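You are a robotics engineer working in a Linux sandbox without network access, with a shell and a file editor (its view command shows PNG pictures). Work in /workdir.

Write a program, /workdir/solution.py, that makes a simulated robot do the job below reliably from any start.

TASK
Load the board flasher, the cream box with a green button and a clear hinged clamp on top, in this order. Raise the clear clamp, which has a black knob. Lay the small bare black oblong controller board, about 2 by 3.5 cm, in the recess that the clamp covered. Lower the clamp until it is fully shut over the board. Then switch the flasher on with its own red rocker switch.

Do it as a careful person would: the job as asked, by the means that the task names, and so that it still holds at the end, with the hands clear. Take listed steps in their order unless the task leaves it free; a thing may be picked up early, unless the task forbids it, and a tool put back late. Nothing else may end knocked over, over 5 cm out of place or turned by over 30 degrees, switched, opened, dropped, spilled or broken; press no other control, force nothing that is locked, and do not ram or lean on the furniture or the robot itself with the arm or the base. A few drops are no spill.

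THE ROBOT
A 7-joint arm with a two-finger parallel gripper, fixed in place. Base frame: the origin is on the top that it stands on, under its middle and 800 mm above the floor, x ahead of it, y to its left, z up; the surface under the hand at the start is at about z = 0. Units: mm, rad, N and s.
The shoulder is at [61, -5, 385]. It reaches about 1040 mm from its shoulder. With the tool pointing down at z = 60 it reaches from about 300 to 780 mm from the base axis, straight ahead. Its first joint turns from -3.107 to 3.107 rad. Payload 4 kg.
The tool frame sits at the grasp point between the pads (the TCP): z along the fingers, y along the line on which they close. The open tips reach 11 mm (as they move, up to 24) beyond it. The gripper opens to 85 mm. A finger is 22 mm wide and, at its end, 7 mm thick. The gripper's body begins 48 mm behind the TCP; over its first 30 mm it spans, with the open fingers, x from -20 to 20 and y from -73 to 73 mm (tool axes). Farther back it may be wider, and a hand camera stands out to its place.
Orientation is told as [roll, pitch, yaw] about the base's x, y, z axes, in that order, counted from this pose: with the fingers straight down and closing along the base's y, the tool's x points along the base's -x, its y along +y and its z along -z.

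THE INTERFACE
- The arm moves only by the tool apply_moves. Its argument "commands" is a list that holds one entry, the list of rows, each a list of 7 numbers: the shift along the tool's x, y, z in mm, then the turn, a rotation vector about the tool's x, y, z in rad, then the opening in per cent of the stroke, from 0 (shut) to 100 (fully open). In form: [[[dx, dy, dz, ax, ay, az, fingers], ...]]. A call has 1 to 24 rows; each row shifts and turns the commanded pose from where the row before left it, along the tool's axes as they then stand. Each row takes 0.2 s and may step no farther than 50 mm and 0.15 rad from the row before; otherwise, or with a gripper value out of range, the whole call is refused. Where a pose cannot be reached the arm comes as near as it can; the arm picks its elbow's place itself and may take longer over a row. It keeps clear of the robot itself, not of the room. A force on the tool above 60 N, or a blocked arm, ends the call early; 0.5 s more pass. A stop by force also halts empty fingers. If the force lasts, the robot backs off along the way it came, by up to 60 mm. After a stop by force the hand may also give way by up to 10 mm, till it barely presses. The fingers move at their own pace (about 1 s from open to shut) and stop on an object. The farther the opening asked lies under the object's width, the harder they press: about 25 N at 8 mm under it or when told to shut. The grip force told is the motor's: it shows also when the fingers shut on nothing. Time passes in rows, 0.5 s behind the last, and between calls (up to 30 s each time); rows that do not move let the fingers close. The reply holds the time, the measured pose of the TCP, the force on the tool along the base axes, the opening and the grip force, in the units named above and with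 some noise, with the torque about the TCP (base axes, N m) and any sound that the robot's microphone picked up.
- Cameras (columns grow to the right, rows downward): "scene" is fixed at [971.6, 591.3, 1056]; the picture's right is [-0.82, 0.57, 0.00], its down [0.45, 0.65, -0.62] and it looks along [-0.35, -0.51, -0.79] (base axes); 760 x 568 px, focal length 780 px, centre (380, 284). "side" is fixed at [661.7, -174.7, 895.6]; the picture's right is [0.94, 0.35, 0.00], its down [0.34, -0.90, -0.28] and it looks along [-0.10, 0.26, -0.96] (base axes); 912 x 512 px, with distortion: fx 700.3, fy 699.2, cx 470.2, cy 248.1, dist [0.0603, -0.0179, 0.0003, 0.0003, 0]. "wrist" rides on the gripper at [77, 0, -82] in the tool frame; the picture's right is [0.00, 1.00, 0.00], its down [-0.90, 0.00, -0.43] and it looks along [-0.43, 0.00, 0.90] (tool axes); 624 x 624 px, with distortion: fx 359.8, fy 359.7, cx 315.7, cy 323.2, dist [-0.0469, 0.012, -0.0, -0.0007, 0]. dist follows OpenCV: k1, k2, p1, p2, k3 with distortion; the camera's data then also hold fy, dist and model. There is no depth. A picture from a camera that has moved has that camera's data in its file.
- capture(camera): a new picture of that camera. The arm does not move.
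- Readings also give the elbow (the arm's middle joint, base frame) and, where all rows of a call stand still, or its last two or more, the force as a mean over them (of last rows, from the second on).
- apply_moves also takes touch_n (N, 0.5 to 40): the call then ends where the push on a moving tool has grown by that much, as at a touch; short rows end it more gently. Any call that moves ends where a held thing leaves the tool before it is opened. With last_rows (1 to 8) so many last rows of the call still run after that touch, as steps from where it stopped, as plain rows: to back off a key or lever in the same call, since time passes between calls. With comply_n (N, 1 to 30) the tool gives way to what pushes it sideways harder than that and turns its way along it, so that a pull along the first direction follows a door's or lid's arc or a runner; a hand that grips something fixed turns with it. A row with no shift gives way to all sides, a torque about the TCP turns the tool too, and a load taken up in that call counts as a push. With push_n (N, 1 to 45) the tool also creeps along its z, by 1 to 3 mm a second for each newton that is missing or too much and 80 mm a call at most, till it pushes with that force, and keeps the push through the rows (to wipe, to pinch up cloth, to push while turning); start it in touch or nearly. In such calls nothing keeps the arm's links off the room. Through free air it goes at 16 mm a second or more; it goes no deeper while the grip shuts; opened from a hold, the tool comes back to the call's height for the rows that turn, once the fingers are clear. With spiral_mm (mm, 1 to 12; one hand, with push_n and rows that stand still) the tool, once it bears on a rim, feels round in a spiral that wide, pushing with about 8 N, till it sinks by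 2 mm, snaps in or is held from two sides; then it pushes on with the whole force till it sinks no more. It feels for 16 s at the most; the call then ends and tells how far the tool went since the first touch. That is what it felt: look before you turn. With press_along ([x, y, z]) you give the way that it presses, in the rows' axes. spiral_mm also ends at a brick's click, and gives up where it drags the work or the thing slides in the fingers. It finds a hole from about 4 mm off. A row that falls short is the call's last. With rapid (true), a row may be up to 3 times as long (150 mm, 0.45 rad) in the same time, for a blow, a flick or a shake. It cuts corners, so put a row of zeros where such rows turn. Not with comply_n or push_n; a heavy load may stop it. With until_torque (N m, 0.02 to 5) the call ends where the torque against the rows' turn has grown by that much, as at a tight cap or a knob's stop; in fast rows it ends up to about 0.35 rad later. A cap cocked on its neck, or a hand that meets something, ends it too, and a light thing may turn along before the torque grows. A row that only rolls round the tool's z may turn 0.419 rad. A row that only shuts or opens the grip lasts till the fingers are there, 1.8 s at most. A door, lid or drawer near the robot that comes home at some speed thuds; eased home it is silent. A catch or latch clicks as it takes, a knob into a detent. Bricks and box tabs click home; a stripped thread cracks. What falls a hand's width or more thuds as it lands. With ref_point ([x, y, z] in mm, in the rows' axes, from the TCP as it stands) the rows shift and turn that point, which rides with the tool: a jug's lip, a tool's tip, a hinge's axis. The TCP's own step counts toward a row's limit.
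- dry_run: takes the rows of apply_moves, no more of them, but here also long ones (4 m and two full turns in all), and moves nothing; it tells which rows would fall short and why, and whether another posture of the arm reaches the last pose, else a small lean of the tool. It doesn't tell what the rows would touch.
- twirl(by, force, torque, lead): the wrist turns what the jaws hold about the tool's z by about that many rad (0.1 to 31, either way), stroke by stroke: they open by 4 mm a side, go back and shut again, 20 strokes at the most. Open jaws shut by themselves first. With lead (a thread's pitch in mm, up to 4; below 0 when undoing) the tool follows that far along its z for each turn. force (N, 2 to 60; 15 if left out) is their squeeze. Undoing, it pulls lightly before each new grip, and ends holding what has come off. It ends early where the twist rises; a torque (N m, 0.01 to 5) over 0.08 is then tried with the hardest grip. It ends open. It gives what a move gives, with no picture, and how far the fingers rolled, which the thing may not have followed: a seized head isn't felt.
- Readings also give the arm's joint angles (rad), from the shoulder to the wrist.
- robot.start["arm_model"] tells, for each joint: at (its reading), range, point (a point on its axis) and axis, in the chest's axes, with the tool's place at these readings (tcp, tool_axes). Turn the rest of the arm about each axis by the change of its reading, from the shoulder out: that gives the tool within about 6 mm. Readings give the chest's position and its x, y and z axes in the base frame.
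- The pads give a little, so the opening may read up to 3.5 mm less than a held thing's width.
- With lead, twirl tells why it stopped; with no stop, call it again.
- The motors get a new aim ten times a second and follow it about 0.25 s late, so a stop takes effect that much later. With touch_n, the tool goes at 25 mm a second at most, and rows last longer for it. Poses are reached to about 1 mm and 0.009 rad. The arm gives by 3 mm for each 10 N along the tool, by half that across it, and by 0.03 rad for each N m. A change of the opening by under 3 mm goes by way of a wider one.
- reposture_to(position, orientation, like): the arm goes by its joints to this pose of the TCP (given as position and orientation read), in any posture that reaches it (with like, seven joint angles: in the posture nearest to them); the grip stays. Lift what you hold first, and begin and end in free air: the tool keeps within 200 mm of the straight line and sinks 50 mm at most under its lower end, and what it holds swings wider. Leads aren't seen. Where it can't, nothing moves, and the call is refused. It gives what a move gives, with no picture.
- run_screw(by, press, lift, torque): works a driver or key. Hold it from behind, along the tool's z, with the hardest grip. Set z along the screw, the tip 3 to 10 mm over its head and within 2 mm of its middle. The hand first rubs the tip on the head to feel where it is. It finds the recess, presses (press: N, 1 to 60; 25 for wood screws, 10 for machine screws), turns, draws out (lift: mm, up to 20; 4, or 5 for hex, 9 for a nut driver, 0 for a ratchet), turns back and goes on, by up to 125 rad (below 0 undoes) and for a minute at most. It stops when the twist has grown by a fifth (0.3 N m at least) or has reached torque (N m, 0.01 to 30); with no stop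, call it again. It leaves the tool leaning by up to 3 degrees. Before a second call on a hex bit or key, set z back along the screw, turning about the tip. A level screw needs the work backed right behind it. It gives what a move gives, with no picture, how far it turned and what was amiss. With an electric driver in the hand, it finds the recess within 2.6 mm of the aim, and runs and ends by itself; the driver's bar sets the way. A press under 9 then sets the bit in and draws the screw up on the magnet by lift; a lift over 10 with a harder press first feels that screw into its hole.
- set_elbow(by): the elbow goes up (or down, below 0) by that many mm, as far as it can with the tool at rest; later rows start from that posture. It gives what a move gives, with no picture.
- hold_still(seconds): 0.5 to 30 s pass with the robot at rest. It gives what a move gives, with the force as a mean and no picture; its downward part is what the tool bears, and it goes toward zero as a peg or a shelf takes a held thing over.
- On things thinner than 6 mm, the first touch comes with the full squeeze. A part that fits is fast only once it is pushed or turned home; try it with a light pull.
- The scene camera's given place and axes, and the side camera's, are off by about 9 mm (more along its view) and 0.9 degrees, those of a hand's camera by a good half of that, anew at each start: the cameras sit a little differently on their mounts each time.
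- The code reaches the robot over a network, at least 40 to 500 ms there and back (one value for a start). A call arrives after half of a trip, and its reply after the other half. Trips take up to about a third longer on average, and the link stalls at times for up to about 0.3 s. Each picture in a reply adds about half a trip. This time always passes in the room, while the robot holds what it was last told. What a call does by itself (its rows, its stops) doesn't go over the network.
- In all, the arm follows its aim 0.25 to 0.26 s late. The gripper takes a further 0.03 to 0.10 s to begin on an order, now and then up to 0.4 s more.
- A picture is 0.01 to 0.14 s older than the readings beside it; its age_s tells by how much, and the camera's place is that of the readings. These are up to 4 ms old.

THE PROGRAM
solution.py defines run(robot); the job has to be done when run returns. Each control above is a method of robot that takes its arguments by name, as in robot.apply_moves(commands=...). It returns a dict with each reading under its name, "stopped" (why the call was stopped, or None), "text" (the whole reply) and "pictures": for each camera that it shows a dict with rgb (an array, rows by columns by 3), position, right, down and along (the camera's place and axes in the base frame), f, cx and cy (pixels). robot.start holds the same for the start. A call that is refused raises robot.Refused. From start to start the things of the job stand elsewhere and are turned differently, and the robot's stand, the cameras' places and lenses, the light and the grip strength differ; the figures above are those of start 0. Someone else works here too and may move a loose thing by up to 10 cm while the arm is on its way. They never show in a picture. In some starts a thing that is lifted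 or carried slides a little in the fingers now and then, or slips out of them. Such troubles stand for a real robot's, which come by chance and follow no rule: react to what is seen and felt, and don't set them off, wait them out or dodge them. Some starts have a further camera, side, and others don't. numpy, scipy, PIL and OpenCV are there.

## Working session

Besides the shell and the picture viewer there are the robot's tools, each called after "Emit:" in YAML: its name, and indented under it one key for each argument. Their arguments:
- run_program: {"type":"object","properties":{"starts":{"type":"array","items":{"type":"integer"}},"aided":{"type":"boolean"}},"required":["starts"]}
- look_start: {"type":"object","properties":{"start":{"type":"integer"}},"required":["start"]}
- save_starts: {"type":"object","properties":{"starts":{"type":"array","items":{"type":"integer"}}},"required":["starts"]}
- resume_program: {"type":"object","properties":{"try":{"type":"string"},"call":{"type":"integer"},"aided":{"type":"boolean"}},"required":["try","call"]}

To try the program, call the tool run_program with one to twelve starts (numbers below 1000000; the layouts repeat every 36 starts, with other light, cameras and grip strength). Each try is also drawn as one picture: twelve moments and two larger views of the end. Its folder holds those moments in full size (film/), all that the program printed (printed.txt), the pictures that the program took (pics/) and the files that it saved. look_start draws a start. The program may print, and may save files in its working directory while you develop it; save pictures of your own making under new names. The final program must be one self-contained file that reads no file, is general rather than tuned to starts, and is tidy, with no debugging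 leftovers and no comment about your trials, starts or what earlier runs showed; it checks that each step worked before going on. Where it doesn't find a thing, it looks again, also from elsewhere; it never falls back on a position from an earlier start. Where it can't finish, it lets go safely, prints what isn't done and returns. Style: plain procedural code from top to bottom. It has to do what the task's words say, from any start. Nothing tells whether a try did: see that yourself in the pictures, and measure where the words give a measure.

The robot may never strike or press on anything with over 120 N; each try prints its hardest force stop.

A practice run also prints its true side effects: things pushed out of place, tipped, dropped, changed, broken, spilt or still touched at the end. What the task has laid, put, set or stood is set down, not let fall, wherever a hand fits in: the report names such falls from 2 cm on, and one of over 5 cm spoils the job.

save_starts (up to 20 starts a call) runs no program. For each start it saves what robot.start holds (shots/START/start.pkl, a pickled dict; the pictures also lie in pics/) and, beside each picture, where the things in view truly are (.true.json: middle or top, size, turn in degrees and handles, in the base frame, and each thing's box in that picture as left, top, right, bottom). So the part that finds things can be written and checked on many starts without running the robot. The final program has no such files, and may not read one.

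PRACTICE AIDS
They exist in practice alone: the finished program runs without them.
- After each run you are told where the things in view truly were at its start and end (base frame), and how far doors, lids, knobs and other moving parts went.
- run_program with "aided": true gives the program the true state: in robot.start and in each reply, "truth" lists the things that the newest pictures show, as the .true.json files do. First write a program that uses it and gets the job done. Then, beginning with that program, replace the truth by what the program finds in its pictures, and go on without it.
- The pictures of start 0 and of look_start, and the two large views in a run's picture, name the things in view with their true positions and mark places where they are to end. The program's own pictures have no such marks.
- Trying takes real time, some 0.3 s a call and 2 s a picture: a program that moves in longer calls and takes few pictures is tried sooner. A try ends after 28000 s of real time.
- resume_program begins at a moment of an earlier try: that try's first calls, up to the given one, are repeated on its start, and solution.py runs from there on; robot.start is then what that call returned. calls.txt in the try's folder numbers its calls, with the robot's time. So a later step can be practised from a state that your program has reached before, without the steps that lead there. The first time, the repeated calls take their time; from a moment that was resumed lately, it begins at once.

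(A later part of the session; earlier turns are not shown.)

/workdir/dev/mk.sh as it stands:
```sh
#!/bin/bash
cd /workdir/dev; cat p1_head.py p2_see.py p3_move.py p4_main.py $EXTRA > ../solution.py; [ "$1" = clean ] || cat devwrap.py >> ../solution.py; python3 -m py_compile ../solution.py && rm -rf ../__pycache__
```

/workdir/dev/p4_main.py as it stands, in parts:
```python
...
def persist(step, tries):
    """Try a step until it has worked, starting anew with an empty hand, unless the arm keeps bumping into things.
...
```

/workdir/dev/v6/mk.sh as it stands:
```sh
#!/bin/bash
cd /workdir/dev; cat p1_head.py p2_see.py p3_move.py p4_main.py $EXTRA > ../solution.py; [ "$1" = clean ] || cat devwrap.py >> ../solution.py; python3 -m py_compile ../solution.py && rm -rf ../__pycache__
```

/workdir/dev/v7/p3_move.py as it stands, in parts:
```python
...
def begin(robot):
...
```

Emit:
run_program:
  starts: [900,903,906,909,912,915,918,921,924,928,931,932]

```text
start 900: the program ran to its end; ended at 221 s after 90 calls; force stops 0; side effects: none; picture: runs/038_start900/film.png
truly, at the start (base frame, mm): flasher clamp middle [822.0, 40.0, 57.0], turned to -0.0 degrees (shut 0.0, open 105.0); controller board middle [524.0, 29.0, 9.0], turned 39.0 degrees; flasher nest top [821.0, 40.0, 45.0], turned -43.0 degrees; flasher switch middle [753.0, 4.0, 25.0], turned to -12.0 degrees (shut -12.0, open 12.0); wrapped plate board middle [436.0, 382.0, 6.0], turned -45.0 degrees; bag of bearing balls middle [501.0, 326.0, 7.0], turned -45.0 degrees; bag with audio cable middle [359.0, 257.0, 11.0], turned -45.0 degrees; bag of screws middle [545.0, 276.0, 9.0], turned -45.0 degrees; wrapped holder board middle [487.0, 211.0, 7.0], turned -45.0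 degrees; desk mat middle [477.0, 195.0, 3.0], turned -45.0 degrees; bag of rubber pads middle [426.0, 164.0, 7.0], turned -45.0 degrees; reflow plate dial middle [247.0, 493.0, 28.0], turned to 0.0 degrees (shut 0.0, open 180.0); flattened mat sleeve middle [413.0, 154.0, 0.0], turned -45.0 degrees; bag of thumb boards middle [591.0, 234.0, 7.0], turned -45.0 degrees; sensor lens middle [514.0, 153.0, 12.0], turned -51.0 degrees; sensor box lid middle [558.0, 165.0, 18.0], turned to 160.1 degrees (shut 0.0, open 182.0)
truly, at the end (base frame, mm): flasher clamp middle [819.0, 40.0, 57.0], turned to -0.0 degrees (shut 0.0, open 105.0); controller board middle [819.0, 39.0, 48.0], turned -41.0 degrees; flasher nest top [819.0, 39.0, 45.0], turned -41.0 degrees; flasher switch middle [752.0, 1.0, 25.0], turned to 12.0 degrees (shut -12.0, open 12.0); flash button middle [847.0, -12.0, 47.0], slid to -0.0 (shut 0.0, open 3.0); board flasher middle [830.0, 22.0, 31.0], turned -41.0 degrees; cable middle [641.0, 57.0, 6.0], turned to 0.0 degrees (shut -55.0, open 55.0); cable middle [601.0, 18.0, 6.0], turned to 0.0 degrees (shut -55.0, open 55.0); white ribbon cable middle [624.0, 75.0, 6.0], turned -45.0 degrees; bag of audio jacks middle [682.0, 139.0, 8.0], turned -45.0 degrees; white ribbon cable middle [583.0, 36.0, 6.0], turned -45.0 degrees; cable middle [607.0, 92.0, 6.0], turned to -0.0 degrees (shut -55.0, open 55.0); keycap puller middle [686.0, -185.0, 8.0], turned -37.0 degrees; cable middle [556.0, -25.0, 6.0], turned to 0.0 degrees (shut -55.0, open 55.0); cable middle [565.0, 52.0, 6.0], turned to -0.0 degrees (shut -55.0, open 55.0); trackball middle [820.0, -198.0, 21.0], turned -45.0 degrees
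truly, parts that move: flasher clamp turns from 0 (shut) to 105 (open) degrees: -0 at the start, -0 to 98.9 on the way, -0 at the end; flasher switch turns from -12 (shut) to 12 (open) degrees: -12 at the start, -12 to 12 on the way, 12 at the end; reflow plate dial turns from 0 (shut) to 180 (open) degrees: 0 at the start, 0 to 0 on the way, 0 at the end; sensor box lid turns from 0 (shut) to 182 (open) degrees: 160.1 at the start, 160.1 to 160.1 on the way, 160.1 at the end; leg turns from 0 (shut) to 4 (open) degrees: -0 at the start, -0 to -0 on the way, -0 at the end; cable turns from -55 (shut) to 55 (open) degrees: 0 at the start, 0 to 0 on the way, 0 at the end; cable turns from -55 (shut) to 55 (open) degrees: 0 at the start, 0 to 0 on the way, 0 at the end; cable turns from -55 (shut) to 55 (open) degrees: 0 at the start, 0 to 0 on the way, 0 at the end
The board is clamped in the flasher and the flasher is on.

start 903: the program ran to its end; ended at 221 s after 93 calls; force stops 0; side effects: none; picture: runs/038_start903/film.png
truly, at the start (base frame, mm): flasher clamp middle [793.0, -4.0, 57.0], turned to -0.0 degrees (shut 0.0, open 105.0); controller board middle [480.0, 55.0, 9.0], turned -45.0 degrees; flasher nest top [794.0, -4.0, 45.0], turned 76.0 degrees; flasher switch middle [859.0, -46.0, 25.0], turned to -12.0 degrees (shut -12.0, open 12.0); test key a middle [526.0, -206.0, 44.0], slid to -0.0 (shut 0.0, open 4.0); test key s middle [546.0, -226.0, 44.0], slid to -0.0 (shut 0.0, open 4.0); test key d middle [566.0, -246.0, 44.0], slid to -0.0 (shut 0.0, open 4.0); test key f middle [586.0, -266.0, 44.0], slid to -0.0 (shut 0.0, open 4.0); key tester switch middle [503.0, -221.0, 21.0], turned to -12.0 degrees (shut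 -12.0, open 12.0); key tester middle [575.0, -217.0, 20.0], turned -45.0 degrees; cross screwdriver middle [502.0, -148.0, 15.0], turned 43.0 degrees; block battery middle [626.0, -215.0, 31.0], turned -45.0 degrees; keycap puller middle [651.0, -149.0, 8.0], turned -37.0 degrees; brown key switch middle [612.0, -353.0, 12.0], turned -39.0 degrees; brown key switch middle [628.0, -340.0, 12.0], turned -169.0 degrees; red key switch middle [647.0, -331.0, 12.0], turned 112.0 degrees
truly, at the end (base frame, mm): flasher clamp middle [794.0, -7.0, 57.0], turned to -0.0 degrees (shut 0.0, open 105.0); controller board middle [795.0, -7.0, 48.0], turned 77.0 degrees; flasher nest top [795.0, -8.0, 45.0], turned 77.0 degrees; flasher switch middle [860.0, -49.0, 25.0], turned to 12.0 degrees (shut -12.0, open 12.0); label printer lid middle [982.0, -92.0, 82.0], turned to -0.0 degrees (shut 0.0, open 105.0); flash button middle [827.0, 41.0, 47.0], slid to -0.0 (shut 0.0, open 3.0); label printer middle [953.0, -122.0, 39.0], turned -45.0 degrees; board flasher middle [804.0, 11.0, 31.0], turned 77.0 degrees; print button middle [949.0, -168.0, 80.0], slid to -0.0 (shut 0.0, open 3.0); trackball middle [785.0, -162.0, 21.0], turned -45.0 degrees; ball rest ring middle [785.0, -162.0, 4.0], turned -45.0 degrees; board flasher cord middle [859.0, 132.0, 18.0]; number keycap middle [864.0, -241.0, 22.0], turned -45.0 degrees; number keycap middle [884.0, -261.0, 22.0], turned -45.0 degrees; keycap sampler middle [884.0, -261.0, 9.0], turned -45.0 degrees; label printer cord middle [1084.0, 2.0, 13.0]
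truly, parts that move: flasher clamp turns from 0 (shut) to 105 (open) degrees: -0 at the start, -0 to 105 on the way, -0 at the end; flasher switch turns from -12 (shut) to 12 (open) degrees: -12 at the start, -12 to 12 on the way, 12 at the end; test key a slides from 0 (shut) to 4 (open) mm: -0 at the start, -0 to -0 on the way, -0 at the end; test key s slides from 0 (shut) to 4 (open) mm: -0 at the start, -0 to -0 on the way, -0 at the end; test key d slides from 0 (shut) to 4 (open) mm: -0 at the start, -0 to -0 on the way, -0 at the end; test key f slides from 0 (shut) to 4 (open) mm: -0 at the start, -0 to -0 on the way, -0 at the end; key tester switch turns from -12 (shut) to 12 (open) degrees: -12 at the start, -12 to -12 on the way, -12 at the end; cable turns from -55 (shut) to 55 (open) degrees: 0 at the start, 0 to 0 on the way, 0 at the end
The board is clamped in the flasher and the flasher is on.

start 906: the program ran to its end; ended at 206 s after 91 calls; force stops 0; side effects: none; picture: runs/038_start906/film.png
truly, at the start (base frame, mm): flasher clamp middle [845.0, -45.0, 57.0], turned to -0.0 degrees (shut 0.0, open 105.0); controller board middle [581.0, -35.0, 7.0], turned 129.0 degrees; flasher nest top [844.0, -44.0, 45.0], turned -128.0 degrees; flasher switch middle [802.0, 20.0, 25.0], turned to -12.0 degrees (shut -12.0, open 12.0); test key a middle [562.0, -242.0, 44.0], slid to -0.0 (shut 0.0, open 4.0); test key s middle [581.0, -261.0, 44.0], slid to -0.0 (shut 0.0, open 4.0); key tester switch middle [539.0, -256.0, 21.0], turned to -12.0 degrees (shut -12.0, open 12.0); test key d middle [601.0, -281.0, 44.0], slid to -0.0 (shut 0.0, open 4.0); test key f middle [621.0, -301.0, 44.0], slid to -0.0 (shut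 0.0, open 4.0); cross screwdriver middle [537.0, -184.0, 15.0], turned 43.0 degrees; key tester middle [610.0, -252.0, 20.0], turned -45.0 degrees; block battery middle [662.0, -250.0, 31.0], turned -45.0 degrees; brown key switch middle [647.0, -388.0, 12.0], turned -39.0 degrees; brown key switch middle [664.0, -376.0, 12.0], turned -169.0 degrees; brown key switch middle [652.0, -412.0, 12.0], turned 133.0 degrees; wrapped base plate middle [416.0, -76.0, 9.0], turned -45.0 degrees
truly, at the end (base frame, mm): flasher clamp middle [846.0, -46.0, 57.0], turned to -0.0 degrees (shut 0.0, open 105.0); controller board middle [845.0, -45.0, 48.0], turned -128.0 degrees; flasher nest top [846.0, -45.0, 45.0], turned -128.0 degrees; flasher switch middle [804.0, 20.0, 25.0], turned to 12.0 degrees (shut -12.0, open 12.0); flash button middle [796.0, -76.0, 47.0], slid to -0.0 (shut 0.0, open 3.0); board flasher middle [829.0, -57.0, 31.0], turned -128.0 degrees; cable middle [641.0, 57.0, 6.0], turned to 0.0 degrees (shut -55.0, open 55.0); bag of audio jacks middle [682.0, 139.0, 8.0], turned -45.0 degrees; white ribbon cable middle [624.0, 75.0, 6.0], turned -45.0 degrees; board flasher cord middle [954.0, 2.0, 22.0]; cable middle [601.0, 18.0, 6.0], turned to 0.0 degrees (shut -55.0, open 55.0); cable middle [607.0, 93.0, 6.0], turned to -0.0 degrees (shut -55.0, open 55.0); white ribbon cable middle [583.0, 36.0, 6.0], turned -45.0 degrees; cable middle [589.0, 111.0, 6.0], turned to -0.0 degrees (shut -55.0, open 55.0); bag of diodes middle [635.0, 189.0, 9.0], turned -45.0 degrees; cable middle [565.0, 53.0, 6.0], turned to -0.0 degrees (shut -55.0, open 55.0)
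truly, parts that move: flasher clamp turns from 0 (shut) to 105 (open) degrees: -0 at the start, -0 to 96.4 on the way, -0 at the end; flasher switch turns from -12 (shut) to 12 (open) degrees: -12 at the start, -12 to 12 on the way, 12 at the end; test key a slides from 0 (shut) to 4 (open) mm: -0 at the start, -0 to -0 on the way, -0 at the end; test key s slides from 0 (shut) to 4 (open) mm: -0 at the start, -0 to -0 on the way, -0 at the end; key tester switch turns from -12 (shut) to 12 (open) degrees: -12 at the start, -12 to -12 on the way, -12 at the end; test key d slides from 0 (shut) to 4 (open) mm: -0 at the start, -0 to -0 on the way, -0 at the end; test key f slides from 0 (shut) to 4 (open) mm: -0 at the start, -0 to -0 on the way, -0 at the end; cable turns from -55 (shut) to 55 (open) degrees: 0 at the start, 0 to 0 on the way, 0 at the end
The board is clamped in the flasher and the flasher is on.

start 909: the program ran to its end; ended at 216 s after 97 calls; force stops 0; side effects: none; picture: runs/038_start909/film.png
truly, at the start (base frame, mm): flasher clamp middle [801.0, 25.0, 57.0], turned to -0.0 degrees (shut 0.0, open 105.0); controller board middle [515.0, 33.0, 9.0], turned 143.0 degrees; flasher nest top [800.0, 25.0, 45.0], turned -57.0 degrees; flasher switch middle [725.0, 6.0, 25.0], turned to -12.0 degrees (shut -12.0, open 12.0); test key a middle [562.0, -242.0, 44.0], slid to -0.0 (shut 0.0, open 4.0); test key s middle [581.0, -261.0, 44.0], slid to -0.0 (shut 0.0, open 4.0); cross screwdriver middle [537.0, -184.0, 15.0], turned 43.0 degrees; test key d middle [601.0, -281.0, 44.0], slid to -0.0 (shut 0.0, open 4.0); key tester switch middle [539.0, -256.0, 21.0], turned to -12.0 degrees (shut -12.0, open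 12.0); key tester middle [610.0, -252.0, 20.0], turned -45.0 degrees; test key f middle [621.0, -301.0, 44.0], slid to -0.0 (shut 0.0, open 4.0); block battery middle [662.0, -250.0, 31.0], turned -45.0 degrees; wrapped base plate middle [416.0, -76.0, 9.0], turned -45.0 degrees; cable middle [556.0, -25.0, 6.0], turned to -0.0 degrees (shut -55.0, open 55.0); white ribbon cable middle [538.0, -7.0, 6.0], turned -45.0 degrees; keycap puller middle [686.0, -185.0, 8.0], turned -37.0 degrees
truly, at the end (base frame, mm): flasher clamp middle [804.0, 25.0, 57.0], turned to -0.0 degrees (shut 0.0, open 105.0); controller board middle [803.0, 24.0, 48.0], turned -58.0 degrees; flasher nest top [803.0, 25.0, 45.0], turned -58.0 degrees; flasher switch middle [728.0, 8.0, 25.0], turned to 12.0 degrees (shut -12.0, open 12.0); flash button middle [815.0, -32.0, 47.0], slid to -0.0 (shut 0.0, open 3.0); board flasher middle [809.0, 5.0, 31.0], turned -58.0 degrees; cable middle [641.0, 57.0, 6.0], turned to 0.0 degrees (shut -55.0, open 55.0); cable middle [602.0, 18.0, 6.0], turned to 0.0 degrees (shut -55.0, open 55.0); white ribbon cable middle [624.0, 75.0, 6.0], turned -45.0 degrees; white ribbon cable middle [583.0, 36.0, 6.0], turned -45.0 degrees; cable middle [607.0, 93.0, 6.0], turned to -0.0 degrees (shut -55.0, open 55.0); bag of audio jacks middle [682.0, 139.0, 8.0], turned -45.0 degrees; cable middle [557.0, -25.0, 6.0], turned to -0.0 degrees (shut -55.0, open 55.0); cable middle [566.0, 53.0, 6.0], turned to -0.0 degrees (shut -55.0, open 55.0); white ribbon cable middle [539.0, -7.0, 6.0], turned -45.0 degrees; cable middle [590.0, 111.0, 6.0], turned to -0.0 degrees (shut -55.0, open 55.0)
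truly, parts that move: flasher clamp turns from 0 (shut) to 105 (open) degrees: -0 at the start, -0 to 100.9 on the way, -0 at the end; flasher switch turns from -12 (shut) to 12 (open) degrees: -12 at the start, -12 to 12 on the way, 12 at the end; test key a slides from 0 (shut) to 4 (open) mm: -0 at the start, -0 to -0 on the way, -0 at the end; test key s slides from 0 (shut) to 4 (open) mm: -0 at the start, -0 to -0 on the way, -0 at the end; test key d slides from 0 (shut) to 4 (open) mm: -0 at the start, -0 to -0 on the way, -0 at the end; key tester switch turns from -12 (shut) to 12 (open) degrees: -12 at the start, -12 to -12 on the way, -12 at the end; test key f slides from 0 (shut) to 4 (open) mm: -0 at the start, -0 to -0 on the way, -0 at the end; cable turns from -55 (shut) to 55 (open) degrees: -0 at the start, -0 to -0 on the way, -0 at the end
The board is clamped in the flasher and the flasher is on.

start 912: the program ran to its end; ended at 274 s after 116 calls; force stops 0; side effects: none; picture: runs/038_start912/film.png
truly, at the start (base frame, mm): flasher clamp middle [744.0, 3.0, 57.0], turned to -0.0 degrees (shut 0.0, open 105.0); controller board middle [502.0, -35.0, 7.0], turned -45.0 degrees; flasher nest top [745.0, 3.0, 46.0], turned 48.0 degrees; flasher switch middle [783.0, -64.0, 25.0], turned to -12.0 degrees (shut -12.0, open 12.0); test key a middle [561.0, -242.0, 44.0], slid to -0.0 (shut 0.0, open 4.0); test key s middle [581.0, -262.0, 44.0], slid to -0.0 (shut 0.0, open 4.0); test key d middle [601.0, -281.0, 44.0], slid to -0.0 (shut 0.0, open 4.0); key tester switch middle [538.0, -256.0, 21.0], turned to -12.0 degrees (shut -12.0, open 12.0); test key f middle [621.0, -301.0, 44.0], slid to -0.0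 (shut 0.0, open 4.0); cross screwdriver middle [537.0, -184.0, 15.0], turned 43.0 degrees; key tester middle [610.0, -252.0, 20.0], turned -45.0 degrees; block battery middle [662.0, -251.0, 31.0], turned -45.0 degrees; wrapped base plate middle [416.0, -76.0, 9.0], turned -45.0 degrees; keycap puller middle [686.0, -185.0, 8.0], turned -37.0 degrees; brown key switch middle [647.0, -389.0, 12.0], turned -39.0 degrees; brown key switch middle [663.0, -376.0, 12.0], turned -169.0 degrees
truly, at the end (base frame, mm): flasher clamp middle [743.0, 4.0, 57.0], turned to -0.0 degrees (shut 0.0, open 105.0); controller board middle [744.0, 4.0, 48.0], turned 46.0 degrees; flasher nest top [743.0, 4.0, 46.0], turned 46.0 degrees; flasher switch middle [779.0, -65.0, 25.0], turned to 12.0 degrees (shut -12.0, open 12.0); flash button middle [796.0, 29.0, 49.0], slid to -0.0 (shut 0.0, open 3.0); board flasher middle [761.0, 15.0, 31.0], turned 46.0 degrees; trackball middle [820.0, -198.0, 21.0], turned -45.0 degrees; ball rest ring middle [820.0, -198.0, 4.0], turned -45.0 degrees; label printer switch middle [919.0, -173.0, 31.0], turned to -12.0 degrees (shut -12.0, open 12.0); keycap puller middle [686.0, -185.0, 8.0], turned -37.0 degrees; case screw middle [796.0, -267.0, 7.0], turned 25.0 degrees; label printer middle [988.0, -158.0, 39.0], turned -45.0 degrees; print button middle [984.0, -204.0, 80.0], slid to -0.0 (shut 0.0, open 3.0); label printer lid middle [1018.0, -128.0, 82.0], turned to -0.0 degrees (shut 0.0, open 105.0); case screw middle [802.0, -282.0, 7.0], turned 101.0 degrees; block battery middle [662.0, -251.0, 31.0], turned -45.0 degrees
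truly, parts that move: flasher clamp turns from 0 (shut) to 105 (open) degrees: -0 at the start, -0 to 105 on the way, -0 at the end; flasher switch turns from -12 (shut) to 12 (open) degrees: -12 at the start, -12 to 12 on the way, 12 at the end; test key a slides from 0 (shut) to 4 (open) mm: -0 at the start, -0 to -0 on the way, -0 at the end; test key s slides from 0 (shut) to 4 (open) mm: -0 at the start, -0 to -0 on the way, -0 at the end; test key d slides from 0 (shut) to 4 (open) mm: -0 at the start, -0 to -0 on the way, -0 at the end; key tester switch turns from -12 (shut) to 12 (open) degrees: -12 at the start, -12 to -12 on the way, -12 at the end; test key f slides from 0 (shut) to 4 (open) mm: -0 at the start, -0 to -0 on the way, -0 at the end; cable turns from -55 (shut) to 55 (open) degrees: 0 at the start, 0 to 0 on the way, 0 at the end
Setback: stopped in row 5: the held thing left the tool; the commanded pose is now the measured one
The board is clamped in the flasher and the flasher is on.

start 915: the program ran to its end; ended at 228 s after 91 calls; force stops 0; side effects: none; picture: runs/038_start915/film.png
truly, at the start (base frame, mm): flasher clamp middle [816.0, -39.0, 57.0], turned to -0.0 degrees (shut 0.0, open 105.0); controller board middle [507.0, -38.0, 7.0], turned -146.0 degrees; flasher nest top [816.0, -40.0, 45.0], turned -68.0 degrees; flasher switch middle [738.0, -43.0, 25.0], turned to -12.0 degrees (shut -12.0, open 12.0); wrapped holder board middle [522.0, 176.0, 7.0], turned -45.0 degrees; bag of screws middle [580.0, 240.0, 9.0], turned -45.0 degrees; sensor box lid middle [593.0, 129.0, 18.0], turned to 160.1 degrees (shut 0.0, open 182.0); desk mat middle [513.0, 159.0, 3.0], turned -45.0 degrees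; bag of bearing balls middle [536.0, 290.0, 7.0], turned -45.0 degrees; sensor lens middle [550.0, 117.0, 12.0], turned -51.0 degrees; sensor chip middle [533.0, 104.0, 12.0], turned -50.0 degrees; bag of thumb boards middle [627.0, 199.0, 7.0], turned -45.0 degrees; bag of rubber pads middle [461.0, 128.0, 7.0], turned -45.0 degrees; sensor box middle [552.0, 96.0, 9.0], turned -51.0 degrees; bag with audio cable middle [394.0, 222.0, 11.0], turned -45.0 degrees; round sensor board middle [560.0, 88.0, 11.0], turned -51.0 degrees
truly, at the end (base frame, mm): flasher clamp middle [815.0, -39.0, 57.0], turned to -0.0 degrees (shut 0.0, open 105.0); controller board middle [814.0, -40.0, 48.0], turned -67.0 degrees; flasher nest top [814.0, -40.0, 45.0], turned -67.0 degrees; flasher switch middle [737.0, -45.0, 25.0], turned to 12.0 degrees (shut -12.0, open 12.0); flash button middle [817.0, -98.0, 47.0], slid to -0.0 (shut 0.0, open 3.0); board flasher middle [817.0, -60.0, 31.0], turned -67.0 degrees; cable middle [677.0, 21.0, 6.0], turned to 0.0 degrees (shut -55.0, open 55.0); cable middle [637.0, -17.0, 6.0], turned to 0.0 degrees (shut -55.0, open 55.0); white ribbon cable middle [659.0, 39.0, 6.0], turned -45.0 degrees; white ribbon cable middle [619.0, 0.0, 6.0], turned -45.0 degrees; cable middle [591.0, -61.0, 6.0], turned to 0.0 degrees (shut -55.0, open 55.0); cable middle [642.0, 57.0, 6.0], turned to -0.0 degrees (shut -55.0, open 55.0); cable middle [601.0, 17.0, 6.0], turned to -0.0 degrees (shut -55.0, open 55.0); white ribbon cable middle [574.0, -43.0, 6.0], turned -45.0 degrees; bag of audio jacks middle [717.0, 104.0, 8.0], turned -45.0 degrees; keycap puller middle [722.0, -220.0, 8.0], turned -37.0 degrees
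truly, parts that move: flasher clamp turns from 0 (shut) to 105 (open) degrees: -0 at the start, -0 to 98.4 on the way, -0 at the end; flasher switch turns from -12 (shut) to 12 (open) degrees: -12 at the start, -12 to 12 on the way, 12 at the end; sensor box lid turns from 0 (shut) to 182 (open) degrees: 160.1 at the start, 160.1 to 160.1 on the way, 160.1 at the end; controller box lid turns from 0 (shut) to 182 (open) degrees: 180.3 at the start, 180.3 to 180.3 on the way, 180.3 at the end; cable turns from -55 (shut) to 55 (open) degrees: 0 at the start, 0 to 0 on the way, 0 at the end; cable turns from -55 (shut) to 55 (open) degrees: 0 at the start, 0 to 0 on the way, 0 at the end; cable turns from -55 (shut) to 55 (open) degrees: 0 at the start, 0 to 0 on the way, 0 at the end; cable turns from -55 (shut) to 55 (open) degrees: 0 at the start, 0 to 0 on the way, 0 at the end
The board is clamped in the flasher and the flasher is on.

start 918: the program ran to its end; ended at 198 s after 89 calls; force stops 0; side effects: none; picture: runs/038_start918/film.png
truly, at the start (base frame, mm): flasher clamp middle [772.0, 103.0, 57.0], turned to -0.0 degrees (shut 0.0, open 105.0); controller board middle [468.0, 60.0, 9.0], turned 72.0 degrees; flasher nest top [772.0, 102.0, 45.0], turned 46.0 degrees; flasher switch middle [808.0, 33.0, 25.0], turned to -12.0 degrees (shut -12.0, open 12.0); cable middle [521.0, 10.0, 6.0], turned to -0.0 degrees (shut -55.0, open 55.0); white ribbon cable middle [503.0, 28.0, 6.0], turned -45.0 degrees; cable middle [566.0, 54.0, 6.0], turned to 0.0 degrees (shut -55.0, open 55.0); cable middle [486.0, 46.0, 6.0], turned to -0.0 degrees (shut -55.0, open 55.0); white ribbon cable middle [548.0, 71.0, 6.0], turned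 -45.0 degrees; cable middle [530.0, 88.0, 6.0], turned to -0.0 degrees (shut -55.0, open 55.0); cable middle [468.0, 64.0, 6.0], turned to -0.0 degrees (shut -55.0, open 55.0); cable middle [606.0, 92.0, 6.0], turned to 0.0 degrees (shut -55.0, open 55.0); cable middle [512.0, 105.0, 6.0], turned to -0.0 degrees (shut -55.0, open 55.0); white ribbon cable middle [588.0, 110.0, 6.0], turned -45.0 degrees; cable middle [457.0, 89.0, 5.0], turned to 0.0 degrees (shut -55.0, open 55.0); rainbow ribbon cable middle [480.0, 108.0, 5.0], turned -45.0 degrees
truly, at the end (base frame, mm): flasher clamp middle [771.0, 101.0, 57.0], turned to -0.0 degrees (shut 0.0, open 105.0); controller board middle [772.0, 101.0, 48.0], turned 45.0 degrees; flasher nest top [771.0, 101.0, 45.0], turned 45.0 degrees; flasher switch middle [806.0, 32.0, 25.0], turned to 12.0 degrees (shut -12.0, open 12.0); flash button middle [824.0, 126.0, 47.0], slid to -0.0 (shut 0.0, open 3.0); board flasher middle [789.0, 111.0, 31.0], turned 45.0 degrees; label printer lid middle [982.0, -92.0, 82.0], turned to -0.0 degrees (shut 0.0, open 105.0); trackball middle [785.0, -162.0, 21.0], turned -45.0 degrees; label printer middle [953.0, -122.0, 39.0], turned -45.0 degrees; ball rest ring middle [785.0, -162.0, 4.0], turned -45.0 degrees; print button middle [949.0, -168.0, 80.0], slid to -0.0 (shut 0.0, open 3.0); board flasher cord middle [872.0, 206.0, 15.0]; board flasher plug middle [1002.0, 182.0, 88.0], turned -45.0 degrees; cable middle [606.0, 92.0, 6.0], turned to 0.0 degrees (shut -55.0, open 55.0); bag of audio jacks middle [647.0, 175.0, 8.0], turned -45.0 degrees; keycap puller middle [651.0, -149.0, 8.0], turned -37.0 degrees
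truly, parts that move: flasher clamp turns from 0 (shut) to 105 (open) degrees: -0 at the start, -0 to 105 on the way, -0 at the end; flasher switch turns from -12 (shut) to 12 (open) degrees: -12 at the start, -12 to 12 on the way, 12 at the end; cable turns from -55 (shut) to 55 (open) degrees: -0 at the start, -0 to -0 on the way, -0 at the end; cable turns from -55 (shut) to 55 (open) degrees: 0 at the start, 0 to 0 on the way, 0 at the end; cable turns from -55 (shut) to 55 (open) degrees: -0 at the start, -0.1 to -0 on the way, -0.1 at the end; cable turns from -55 (shut) to 55 (open) degrees: -0 at the start, -0 to -0 on the way, -0 at the end; cable turns from -55 (shut) to 55 (open) degrees: -0 at the start, -0.1 to -0 on the way, -0.1 at the end; cable turns from -55 (shut) to 55 (open) degrees: 0 at the start, 0 to 0 on the way, 0 at the end
The board is clamped in the flasher and the flasher is on.

start 921: the program ran to its end; ended at 207 s after 97 calls; force stops 0; side effects: none; picture: runs/038_start921/film.png
truly, at the start (base frame, mm): flasher clamp middle [719.0, 8.0, 57.0], turned to -0.0 degrees (shut 0.0, open 105.0); controller board middle [499.0, -21.0, 7.0], turned -138.0 degrees; flasher nest top [719.0, 7.0, 45.0], turned 1.0 degrees; flasher switch middle [696.0, -67.0, 25.0], turned to -12.0 degrees (shut -12.0, open 12.0); test key d middle [566.0, -246.0, 44.0], slid to -0.0 (shut 0.0, open 4.0); test key f middle [586.0, -266.0, 44.0], slid to -0.0 (shut 0.0, open 4.0); test key s middle [546.0, -226.0, 44.0], slid to -0.0 (shut 0.0, open 4.0); test key a middle [526.0, -206.0, 44.0], slid to -0.0 (shut 0.0, open 4.0); key tester switch middle [503.0, -221.0, 21.0], turned to -12.0 degrees (shut -12.0, open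 12.0); key tester middle [575.0, -217.0, 20.0], turned -45.0 degrees; brown key switch middle [612.0, -353.0, 12.0], turned -39.0 degrees; brown key switch middle [617.0, -377.0, 12.0], turned 133.0 degrees; brown key switch middle [628.0, -340.0, 12.0], turned -169.0 degrees; block battery middle [626.0, -215.0, 31.0], turned -45.0 degrees; brown key switch middle [633.0, -363.0, 12.0], turned 160.0 degrees; red key switch middle [647.0, -331.0, 12.0], turned 112.0 degrees
truly, at the end (base frame, mm): flasher clamp middle [717.0, 6.0, 57.0], turned to -0.0 degrees (shut 0.0, open 105.0); controller board middle [717.0, 5.0, 48.0], turned 3.0 degrees; flasher nest top [717.0, 5.0, 45.0], turned 3.0 degrees; flasher switch middle [696.0, -69.0, 25.0], turned to 12.0 degrees (shut -12.0, open 12.0); flash button middle [773.0, -12.0, 47.0], slid to -0.0 (shut 0.0, open 3.0); keycap puller middle [651.0, -149.0, 8.0], turned -37.0 degrees; board flasher middle [737.0, 1.0, 31.0], turned 3.0 degrees; trackball middle [785.0, -162.0, 21.0], turned -45.0 degrees; ball rest ring middle [785.0, -162.0, 4.0], turned -45.0 degrees; block battery middle [626.0, -215.0, 31.0], turned -45.0 degrees; screw tray middle [750.0, -254.0, 11.0], turned -45.0 degrees; label printer switch middle [883.0, -138.0, 31.0], turned to -12.0 degrees (shut -12.0, open 12.0); key tester middle [575.0, -217.0, 20.0], turned -45.0 degrees; test key d middle [566.0, -246.0, 44.0], slid to -0.0 (shut 0.0, open 4.0); test key s middle [546.0, -226.0, 44.0], slid to -0.0 (shut 0.0, open 4.0); test key f middle [586.0, -266.0, 44.0], slid to -0.0 (shut 0.0, open 4.0)
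truly, parts that move: flasher clamp turns from 0 (shut) to 105 (open) degrees: -0 at the start, -0 to 105 on the way, -0 at the end; flasher switch turns from -12 (shut) to 12 (open) degrees: -12 at the start, -12 to 12 on the way, 12 at the end; test key d slides from 0 (shut) to 4 (open) mm: -0 at the start, -0 to -0 on the way, -0 at the end; test key f slides from 0 (shut) to 4 (open) mm: -0 at the start, -0 to -0 on the way, -0 at the end; test key s slides from 0 (shut) to 4 (open) mm: -0 at the start, -0 to -0 on the way, -0 at the end; test key a slides from 0 (shut) to 4 (open) mm: -0 at the start, -0 to -0 on the way, -0 at the end; key tester switch turns from -12 (shut) to 12 (open) degrees: -12 at the start, -12 to -12 on the way, -12 at the end; cable turns from -55 (shut) to 55 (open) degrees: 0 at the start, 0 to 0 on the way, 0 at the end
The board is clamped in the flasher and the flasher is on.

start 924: the program ran to its end; ended at 274 s after 121 calls; force stops 0; side effects: none; picture: runs/038_start924/film.png
truly, at the start (base frame, mm): flasher clamp middle [725.0, -41.0, 57.0], turned to -0.0 degrees (shut 0.0, open 105.0); controller board middle [502.0, -35.0, 7.0], turned -45.0 degrees; flasher nest top [725.0, -41.0, 45.0], turned 35.0 degrees; flasher switch middle [746.0, -116.0, 25.0], turned to -12.0 degrees (shut -12.0, open 12.0); sensor box lid middle [558.0, 165.0, 18.0], turned to 160.1 degrees (shut 0.0, open 182.0); round sensor board middle [524.0, 123.0, 11.0], turned -51.0 degrees; sensor chip middle [498.0, 140.0, 12.0], turned -50.0 degrees; sensor lens middle [514.0, 153.0, 12.0], turned -51.0 degrees; sensor box middle [516.0, 132.0, 9.0], turned -51.0 degrees; cable middle [560.0, 110.0, 5.0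], turned to -0.0 degrees (shut -55.0, open 55.0); cable middle [538.0, 91.0, 5.0], turned to -0.0 degrees (shut -55.0, open 55.0); controller box lid middle [477.0, 100.0, 8.0], turned to 180.3 degrees (shut 0.0, open 182.0); cable middle [581.0, 130.0, 5.0], turned to -0.0 degrees (shut -55.0, open 55.0); rainbow ribbon cable middle [515.0, 72.0, 5.0], turned -45.0 degrees; cable middle [547.0, 70.0, 6.0], turned to -0.0 degrees (shut -55.0, open 55.0); cable middle [590.0, 111.0, 6.0], turned to -0.0 degrees (shut -55.0, open 55.0)
truly, at the end (base frame, mm): flasher clamp middle [724.0, -37.0, 57.0], turned to -0.0 degrees (shut 0.0, open 105.0); controller board middle [724.0, -38.0, 48.0], turned 33.0 degrees; flasher nest top [724.0, -38.0, 45.0], turned 33.0 degrees; flasher switch middle [743.0, -113.0, 25.0], turned to 12.0 degrees (shut -12.0, open 12.0); trackball middle [820.0, -198.0, 21.0], turned -45.0 degrees; flash button middle [781.0, -25.0, 47.0], slid to -0.0 (shut 0.0, open 3.0); board flasher middle [744.0, -31.0, 31.0], turned 33.0 degrees; ball rest ring middle [820.0, -198.0, 4.0], turned -45.0 degrees; keycap puller middle [686.0, -185.0, 8.0], turned -37.0 degrees; block battery middle [662.0, -250.0, 31.0], turned -45.0 degrees; case screw middle [796.0, -266.0, 7.0], turned 25.0 degrees; label printer switch middle [919.0, -173.0, 31.0], turned to -12.0 degrees (shut -12.0, open 12.0); screw tray middle [785.0, -290.0, 11.0], turned -45.0 degrees; case screw middle [818.0, -297.0, 7.0], turned -10.0 degrees; case screw middle [812.0, -303.0, 7.0], turned 23.0 degrees; number keycap middle [900.0, -277.0, 22.0], turned -45.0 degrees
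truly, parts that move: flasher clamp turns from 0 (shut) to 105 (open) degrees: -0 at the start, -0 to 105 on the way, -0 at the end; flasher switch turns from -12 (shut) to 12 (open) degrees: -12 at the start, -12 to 12 on the way, 12 at the end; sensor box lid turns from 0 (shut) to 182 (open) degrees: 160.1 at the start, 160.1 to 160.1 on the way, 160.1 at the end; cable turns from -55 (shut) to 55 (open) degrees: -0 at the start, -0 to -0 on the way, -0 at the end; cable turns from -55 (shut) to 55 (open) degrees: -0 at the start, -0 to -0 on the way, -0 at the end; controller box lid turns from 0 (shut) to 182 (open) degrees: 180.3 at the start, 180.3 to 180.3 on the way, 180.3 at the end; cable turns from -55 (shut) to 55 (open) degrees: -0 at the start, -0 to -0 on the way, -0 at the end; cable turns from -55 (shut) to 55 (open) degrees: -0 at the start, -0 to -0 on the way, -0 at the end
Setback: the clamp is not up
The board is clamped in the flasher and the flasher is on.

start 928: the program ran to its end; ended at 221 s after 99 calls; force stops 0; side effects: none; picture: runs/038_start928/film.png
truly, at the start (base frame, mm): flasher clamp middle [772.0, -72.0, 57.0], turned to -0.0 degrees (shut 0.0, open 105.0); controller board middle [538.0, -23.0, 9.0], turned -83.0 degrees; flasher nest top [773.0, -73.0, 45.0], turned 28.0 degrees; flasher switch middle [785.0, -149.0, 25.0], turned to -12.0 degrees (shut -12.0, open 12.0); test key a middle [597.0, -277.0, 44.0], slid to -0.0 (shut 0.0, open 4.0); wrapped base plate middle [451.0, -111.0, 9.0], turned -45.0 degrees; cross screwdriver middle [573.0, -219.0, 15.0], turned 43.0 degrees; cable middle [591.0, -60.0, 6.0], turned to 0.0 degrees (shut -55.0, open 55.0); white ribbon cable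 middle [574.0, -42.0, 6.0], turned -45.0 degrees; test key s middle [617.0, -297.0, 44.0], slid to -0.0 (shut 0.0, open 4.0); cable middle [557.0, -25.0, 6.0], turned to -0.0 degrees (shut -55.0, open 55.0); cable middle [484.0, -18.0, 5.0], turned to 0.0 degrees (shut -55.0, open 55.0); key tester switch middle [574.0, -291.0, 21.0], turned to -12.0 degrees (shut -12.0, open 12.0); cable middle [539.0, -7.0, 6.0], turned to 0.0 degrees (shut -55.0, open 55.0); cable middle [506.0, 1.0, 5.0], turned to 0.0 degrees (shut -55.0, open 55.0); test key d middle [637.0, -317.0, 44.0], slid to -0.0 (shut 0.0, open 4.0)
truly, at the end (base frame, mm): flasher clamp middle [772.0, -73.0, 57.0], turned to -0.0 degrees (shut 0.0, open 105.0); controller board middle [773.0, -74.0, 48.0], turned 28.0 degrees; flasher nest top [772.0, -74.0, 45.0], turned 28.0 degrees; flasher switch middle [784.0, -150.0, 25.0], turned to 12.0 degrees (shut -12.0, open 12.0); flash button middle [831.0, -66.0, 47.0], slid to -0.0 (shut 0.0, open 3.0); trackball middle [856.0, -233.0, 21.0], turned -45.0 degrees; board flasher middle [793.0, -69.0, 31.0], turned 28.0 degrees; ball rest ring middle [856.0, -233.0, 4.0], turned -45.0 degrees; keycap puller middle [722.0, -220.0, 8.0], turned -37.0 degrees; block battery middle [697.0, -286.0, 31.0], turned -45.0 degrees; case screw middle [831.0, -302.0, 7.0], turned 25.0 degrees; label printer switch middle [954.0, -208.0, 31.0], turned to -12.0 degrees (shut -12.0, open 12.0); screw tray middle [820.0, -325.0, 11.0], turned -45.0 degrees; number keycap middle [935.0, -312.0, 22.0], turned -45.0 degrees; key tester middle [646.0, -288.0, 20.0], turned -45.0 degrees; test key d middle [637.0, -317.0, 44.0], slid to -0.0 (shut 0.0, open 4.0)
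truly, parts that move: flasher clamp turns from 0 (shut) to 105 (open) degrees: -0 at the start, -0 to 105 on the way, -0 at the end; flasher switch turns from -12 (shut) to 12 (open) degrees: -12 at the start, -12 to 12 on the way, 12 at the end; test key a slides from 0 (shut) to 4 (open) mm: -0 at the start, -0 to -0 on the way, -0 at the end; cable turns from -55 (shut) to 55 (open) degrees: 0 at the start, 0 to 0.1 on the way, -0 at the end; test key s slides from 0 (shut) to 4 (open) mm: -0 at the start, -0 to -0 on the way, -0 at the end; cable turns from -55 (shut) to 55 (open) degrees: -0 at the start, -0 to 0.1 on the way, 0.1 at the end; cable turns from -55 (shut) to 55 (open) degrees: 0 at the start, 0 to 0 on the way, 0 at the end; key tester switch turns from -12 (shut) to 12 (open) degrees: -12 at the start, -12 to -12 on the way, -12 at the end
The board is clamped in the flasher and the flasher is on.

start 931: the program ran to its end; ended at 371 s after 174 calls; force stops 0; side effects: none; picture: runs/038_start931/film.png
truly, at the start (base frame, mm): flasher clamp middle [837.0, -71.0, 57.0], turned to -0.0 degrees (shut 0.0, open 105.0); controller board middle [531.0, -63.0, 7.0], turned -123.0 degrees; flasher nest top [838.0, -72.0, 45.0], turned 44.0 degrees; flasher switch middle [871.0, -142.0, 25.0], turned to -12.0 degrees (shut -12.0, open 12.0); cable middle [448.0, 17.0, 5.0], turned to 0.0 degrees (shut -55.0, open 55.0); cable middle [470.0, 36.0, 5.0], turned to 0.0 degrees (shut -55.0, open 55.0); cable middle [503.0, 28.0, 6.0], turned to -0.0 degrees (shut -55.0, open 55.0); controller box middle [434.0, 65.0, 10.0], turned -51.0 degrees; cable middle [521.0, 10.0, 6.0], turned to -0.0 degrees (shut -55.0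, open 55.0); cable middle [493.0, 54.0, 5.0], turned to 0.0 degrees (shut -55.0, open 55.0); wrapped base plate middle [416.0, -76.0, 9.0], turned -45.0 degrees; white ribbon cable middle [538.0, -7.0, 6.0], turned -45.0 degrees; rainbow ribbon cable middle [515.0, 72.0, 5.0], turned -45.0 degrees; controller box lid middle [477.0, 100.0, 8.0], turned to 180.3 degrees (shut 0.0, open 182.0); cable middle [556.0, -25.0, 6.0], turned to 0.0 degrees (shut -55.0, open 55.0); wrapped right keyboard case middle [307.0, 30.0, 28.0], turned -45.0 degrees
truly, at the end (base frame, mm): flasher clamp middle [836.0, -73.0, 57.0], turned to -0.0 degrees (shut 0.0, open 105.0); controller board middle [837.0, -74.0, 48.0], turned 44.0 degrees; flasher nest top [837.0, -74.0, 45.0], turned 44.0 degrees; flasher switch middle [869.0, -144.0, 25.0], turned to 12.0 degrees (shut -12.0, open 12.0); label printer switch middle [919.0, -173.0, 31.0], turned to -12.0 degrees (shut -12.0, open 12.0); print button middle [984.0, -203.0, 80.0], slid to -0.0 (shut 0.0, open 3.0); trackball middle [820.0, -198.0, 21.0], turned -45.0 degrees; flash button middle [891.0, -51.0, 47.0], slid to -0.0 (shut 0.0, open 3.0); ball rest ring middle [820.0, -198.0, 4.0], turned -45.0 degrees; board flasher middle [855.0, -64.0, 31.0], turned 44.0 degrees; label printer middle [988.0, -157.0, 39.0], turned -45.0 degrees; label printer lid middle [1018.0, -127.0, 82.0], turned to -0.0 degrees (shut 0.0, open 105.0); number keycap middle [900.0, -277.0, 22.0], turned -45.0 degrees; number keycap middle [919.0, -297.0, 22.0], turned -45.0 degrees; case screw middle [796.0, -266.0, 7.0], turned 25.0 degrees; brass insert middle [812.0, -285.0, 7.0], turned -127.0 degrees
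truly, parts that move: flasher clamp turns from 0 (shut) to 105 (open) degrees: -0 at the start, -0 to 105 on the way, -0 at the end; flasher switch turns from -12 (shut) to 12 (open) degrees: -12 at the start, -12 to 12 on the way, 12 at the end; cable turns from -55 (shut) to 55 (open) degrees: 0 at the start, 0 to 0 on the way, 0 at the end; cable turns from -55 (shut) to 55 (open) degrees: 0 at the start, 0 to 0 on the way, 0 at the end; cable turns from -55 (shut) to 55 (open) degrees: -0 at the start, -0 to -0 on the way, -0 at the end; cable turns from -55 (shut) to 55 (open) degrees: -0 at the start, -0 to -0 on the way, -0 at the end; cable turns from -55 (shut) to 55 (open) degrees: 0 at the start, 0 to 0 on the way, 0 at the end; controller box lid turns from 0 (shut) to 182 (open) degrees: 180.3 at the start, 180.3 to 180.3 on the way, 180.3 at the end
Setback: the clamp is not up
Setback: the fingers do not hold the board's socket
Setback: the board does not lie flat in the recess
The board is clamped in the flasher and the flasher is on.

start 932: the program ran to its end; ended at 206 s after 94 calls; force stops 0; side effects: none; picture: runs/038_start932/film.png
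truly, at the start (base frame, mm): flasher clamp middle [634.0, -278.0, 57.0], turned to -0.0 degrees (shut 0.0, open 105.0); controller board middle [580.0, 54.0, 9.0], turned -85.0 degrees; flasher nest top [635.0, -279.0, 46.0], turned 56.0 degrees; flasher switch middle [682.0, -340.0, 25.0], turned to -12.0 degrees (shut -12.0, open 12.0); number keycap middle [289.0, -334.0, 22.0], turned -135.0 degrees; number keycap middle [269.0, -354.0, 22.0], turned -135.0 degrees; case screw middle [268.0, -252.0, 7.0], turned -100.0 degrees; case screw middle [262.0, -246.0, 7.0], turned -67.0 degrees; brass insert middle [281.0, -246.0, 7.0], turned 143.0 degrees; case screw middle [284.0, -236.0, 7.0], turned 11.0 degrees; brass insert middle [244.0, -232.0, 7.0], turned 11.0 degrees; brass insert middle [254.0, -226.0, 7.0], turned 84.0 degrees; brass insert middle [271.0, -226.0, 7.0], turned 76.0 degrees; number keycap middle [249.0, -373.0, 22.0], turned -135.0 degrees; case screw middle [299.0, -230.0, 7.0], turned -65.0 degrees; screw tray middle [276.0, -219.0, 11.0], turned -135.0 degrees
truly, at the end (base frame, mm): flasher clamp middle [631.0, -281.0, 57.0], turned to -0.0 degrees (shut 0.0, open 105.0); controller board middle [632.0, -282.0, 48.0], turned 55.0 degrees; flasher nest top [632.0, -282.0, 46.0], turned 55.0 degrees; flasher switch middle [677.0, -344.0, 26.0], turned to 12.0 degrees (shut -12.0, open 12.0); board flasher plug middle [712.0, -472.0, 88.0], turned -135.0 degrees; board flasher cord middle [635.0, -336.0, 13.0]; flash button middle [680.0, -248.0, 48.0], slid to -0.0 (shut 0.0, open 3.0); board flasher middle [648.0, -268.0, 31.0], turned 55.0 degrees; bag of audio jacks middle [705.0, -116.0, 8.0], turned -135.0 degrees; label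 printer lid middle [438.0, -452.0, 82.0], turned to -0.0 degrees (shut 0.0, open 105.0); label printer cord middle [532.0, -554.0, 13.0]; label printer plug middle [571.0, -613.0, 88.0], turned -135.0 degrees; label printer middle [408.0, -422.0, 39.0], turned -135.0 degrees; cable middle [622.0, -75.0, 6.0], turned to 0.0 degrees (shut -55.0, open 55.0); bag of diodes middle [754.0, -69.0, 9.0], turned -135.0 degrees; label printer switch middle [393.0, -353.0, 31.0], turned to -12.0 degrees (shut -12.0, open 12.0)
truly, parts that move: flasher clamp turns from 0 (shut) to 105 (open) degrees: -0 at the start, -0 to 105 on the way, -0 at the end; flasher switch turns from -12 (shut) to 12 (open) degrees: -12 at the start, -12 to 12 on the way, 12 at the end; stem slides from 0 (shut) to 4 (open) mm: -0 at the start, -0 to -0 on the way, -0 at the end; test key f slides from 0 (shut) to 4 (open) mm: -0 at the start, -0 to -0 on the way, -0 at the end; test key d slides from 0 (shut) to 4 (open) mm: -0 at the start, -0 to -0 on the way, -0 at the end; test key s slides from 0 (shut) to 4 (open) mm: -0 at the start, -0 to -0 on the way, -0 at the end; test key a slides from 0 (shut) to 4 (open) mm: -0 at the start, -0 to -0 on the way, -0 at the end; key tester switch turns from -12 (shut) to 12 (open) degrees: -12 at the start, -12 to -12 on the way, -12 at the end
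The board is clamped in the flasher and the flasher is on.
```

```bash
cd /workdir/runs; grep -c "clamp is not up" 0*/printed.txt | grep -v ":0"; for d in 038_start924 038_start931 038_start921; do echo $d; sed -n 14,50p $d/calls.txt | awk '{printf "%s:%s%s ",$1,$2,substr($4,1,1)}'; echo; ls $d/pics | grep png | head -24 | tr '\n' ' '; echo; done
```

```text
010_start30/printed.txt:1
038_start924/printed.txt:1
038_start931/printed.txt:1
038_start924
14:34.5a 15:34.9c 16:37.6a 17:38.0c 18:42.4a 19:43.8a 20:44.2c 21:52.9a 22:53.3c 23:56.0a 24:58.0a 25:59.5a 26:61.4a 27:62.8a 28:68.1a 29:68.5c 30:72.3a 31:72.7c 32:76.6a 33:77.0c 34:78.9a 35:80.2a 36:85.9a 37:86.3c 38:90.2a 39:91.7a 40:92.0c 41:96.0a 42:96.3c 43:99.9a 44:101.5a 45:101.9c 46:104.7a 47:106.8a 48:112.2a 49:114.3a 50:115.9a 
000_scene.png 000_side.png 000_wrist.png 001_scene.png 002_side.png 012_wrist.png 016_wrist.png 019_wrist.png 022_wrist.png 026_wrist.png 029_wrist.png 038_wrist.png 040_wrist.png 043_wrist.png 048_wrist.png 052_wrist.png 054_wrist.png 058_wrist.png 068_wrist.png 071_wrist.png 074_wrist.png 075_scene.png 076_side.png 080_wrist.png 
038_start931
14:31.0c 15:33.4a 16:33.6c 17:37.7a 18:37.9c 19:47.3a 20:47.5c 21:50.3a 22:52.1a 23:55.8a 24:57.5a 25:58.8a 26:63.7a 27:63.9c 28:67.8a 29:68.0c 30:71.9a 31:72.1c 32:73.9a 33:75.0a 34:80.5a 35:81.5a 36:81.7c 37:85.6a 38:86.9a 39:87.1c 40:91.0a 41:91.2c 42:94.9a 43:95.1c 44:97.7a 45:99.4a 46:102.5a 47:104.1a 48:105.4a 49:111.1a 50:111.3c 
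000_scene.png 000_side.png 000_wrist.png 001_scene.png 002_side.png 012_wrist.png 014_wrist.png 018_wrist.png 020_wrist.png 023_wrist.png 026_wrist.png 035_wrist.png 037_wrist.png 040_wrist.png 046_wrist.png 050_wrist.png 052_wrist.png 055_wrist.png 064_wrist.png 066_wrist.png 069_wrist.png 070_scene.png 071_side.png 074_wrist.png 
038_start921
14:39.5a 15:40.8a 16:40.9c 17:44.9a 18:45.0c 19:53.4a 20:53.6c 21:56.3a 22:58.1a 23:63.4a 24:65.8a 25:67.1a 26:72.5a 27:74.2a 28:74.3c 29:77.8a 30:78.0c 31:81.5a 32:81.6c 33:82.1c 34:82.3c 35:91.8a 36:92.0c 37:109.0a 38:109.9a 39:110.0c 40:113.4a 41:115.7a 42:117.0a 43:118.6a 44:119.8a 45:120.0c 46:126.1a 47:129.7a 48:129.8c 49:132.2a 50:132.4c 
000_scene.png 000_side.png 000_wrist.png 001_scene.png 002_side.png 011_wrist.png 014_wrist.png 016_wrist.png 020_wrist.png 023_wrist.png 026_wrist.png 036_wrist.png 039_wrist.png 041_wrist.png 042_scene.png 043_side.png 046_wrist.png 050_wrist.png 057_wrist.png 061_wrist.png 063_wrist.png 084_wrist.png 086_wrist.png 090_wrist.png 
```

```bash
cd /workdir/dev; cat > x9.py <<'E'


def run(robot):
    begin(robot)
    persist(raise_clamp, 3)
E
EXTRA=x9.py ./mk.sh; cd ../runs; python3 -c "
import cv2,numpy as np
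fs=['038_start924/pics/029_wrist.png','038_start924/pics/040_wrist.png','038_start931/pics/026_wrist.png','038_start931/pics/037_wrist.png']
im=[cv2.imread(f)[130:530,110:510] for f in fs]
cv2.imwrite('/workdir/dev/m0.png',np.hstack(im))"
```

```text
(no output)
```

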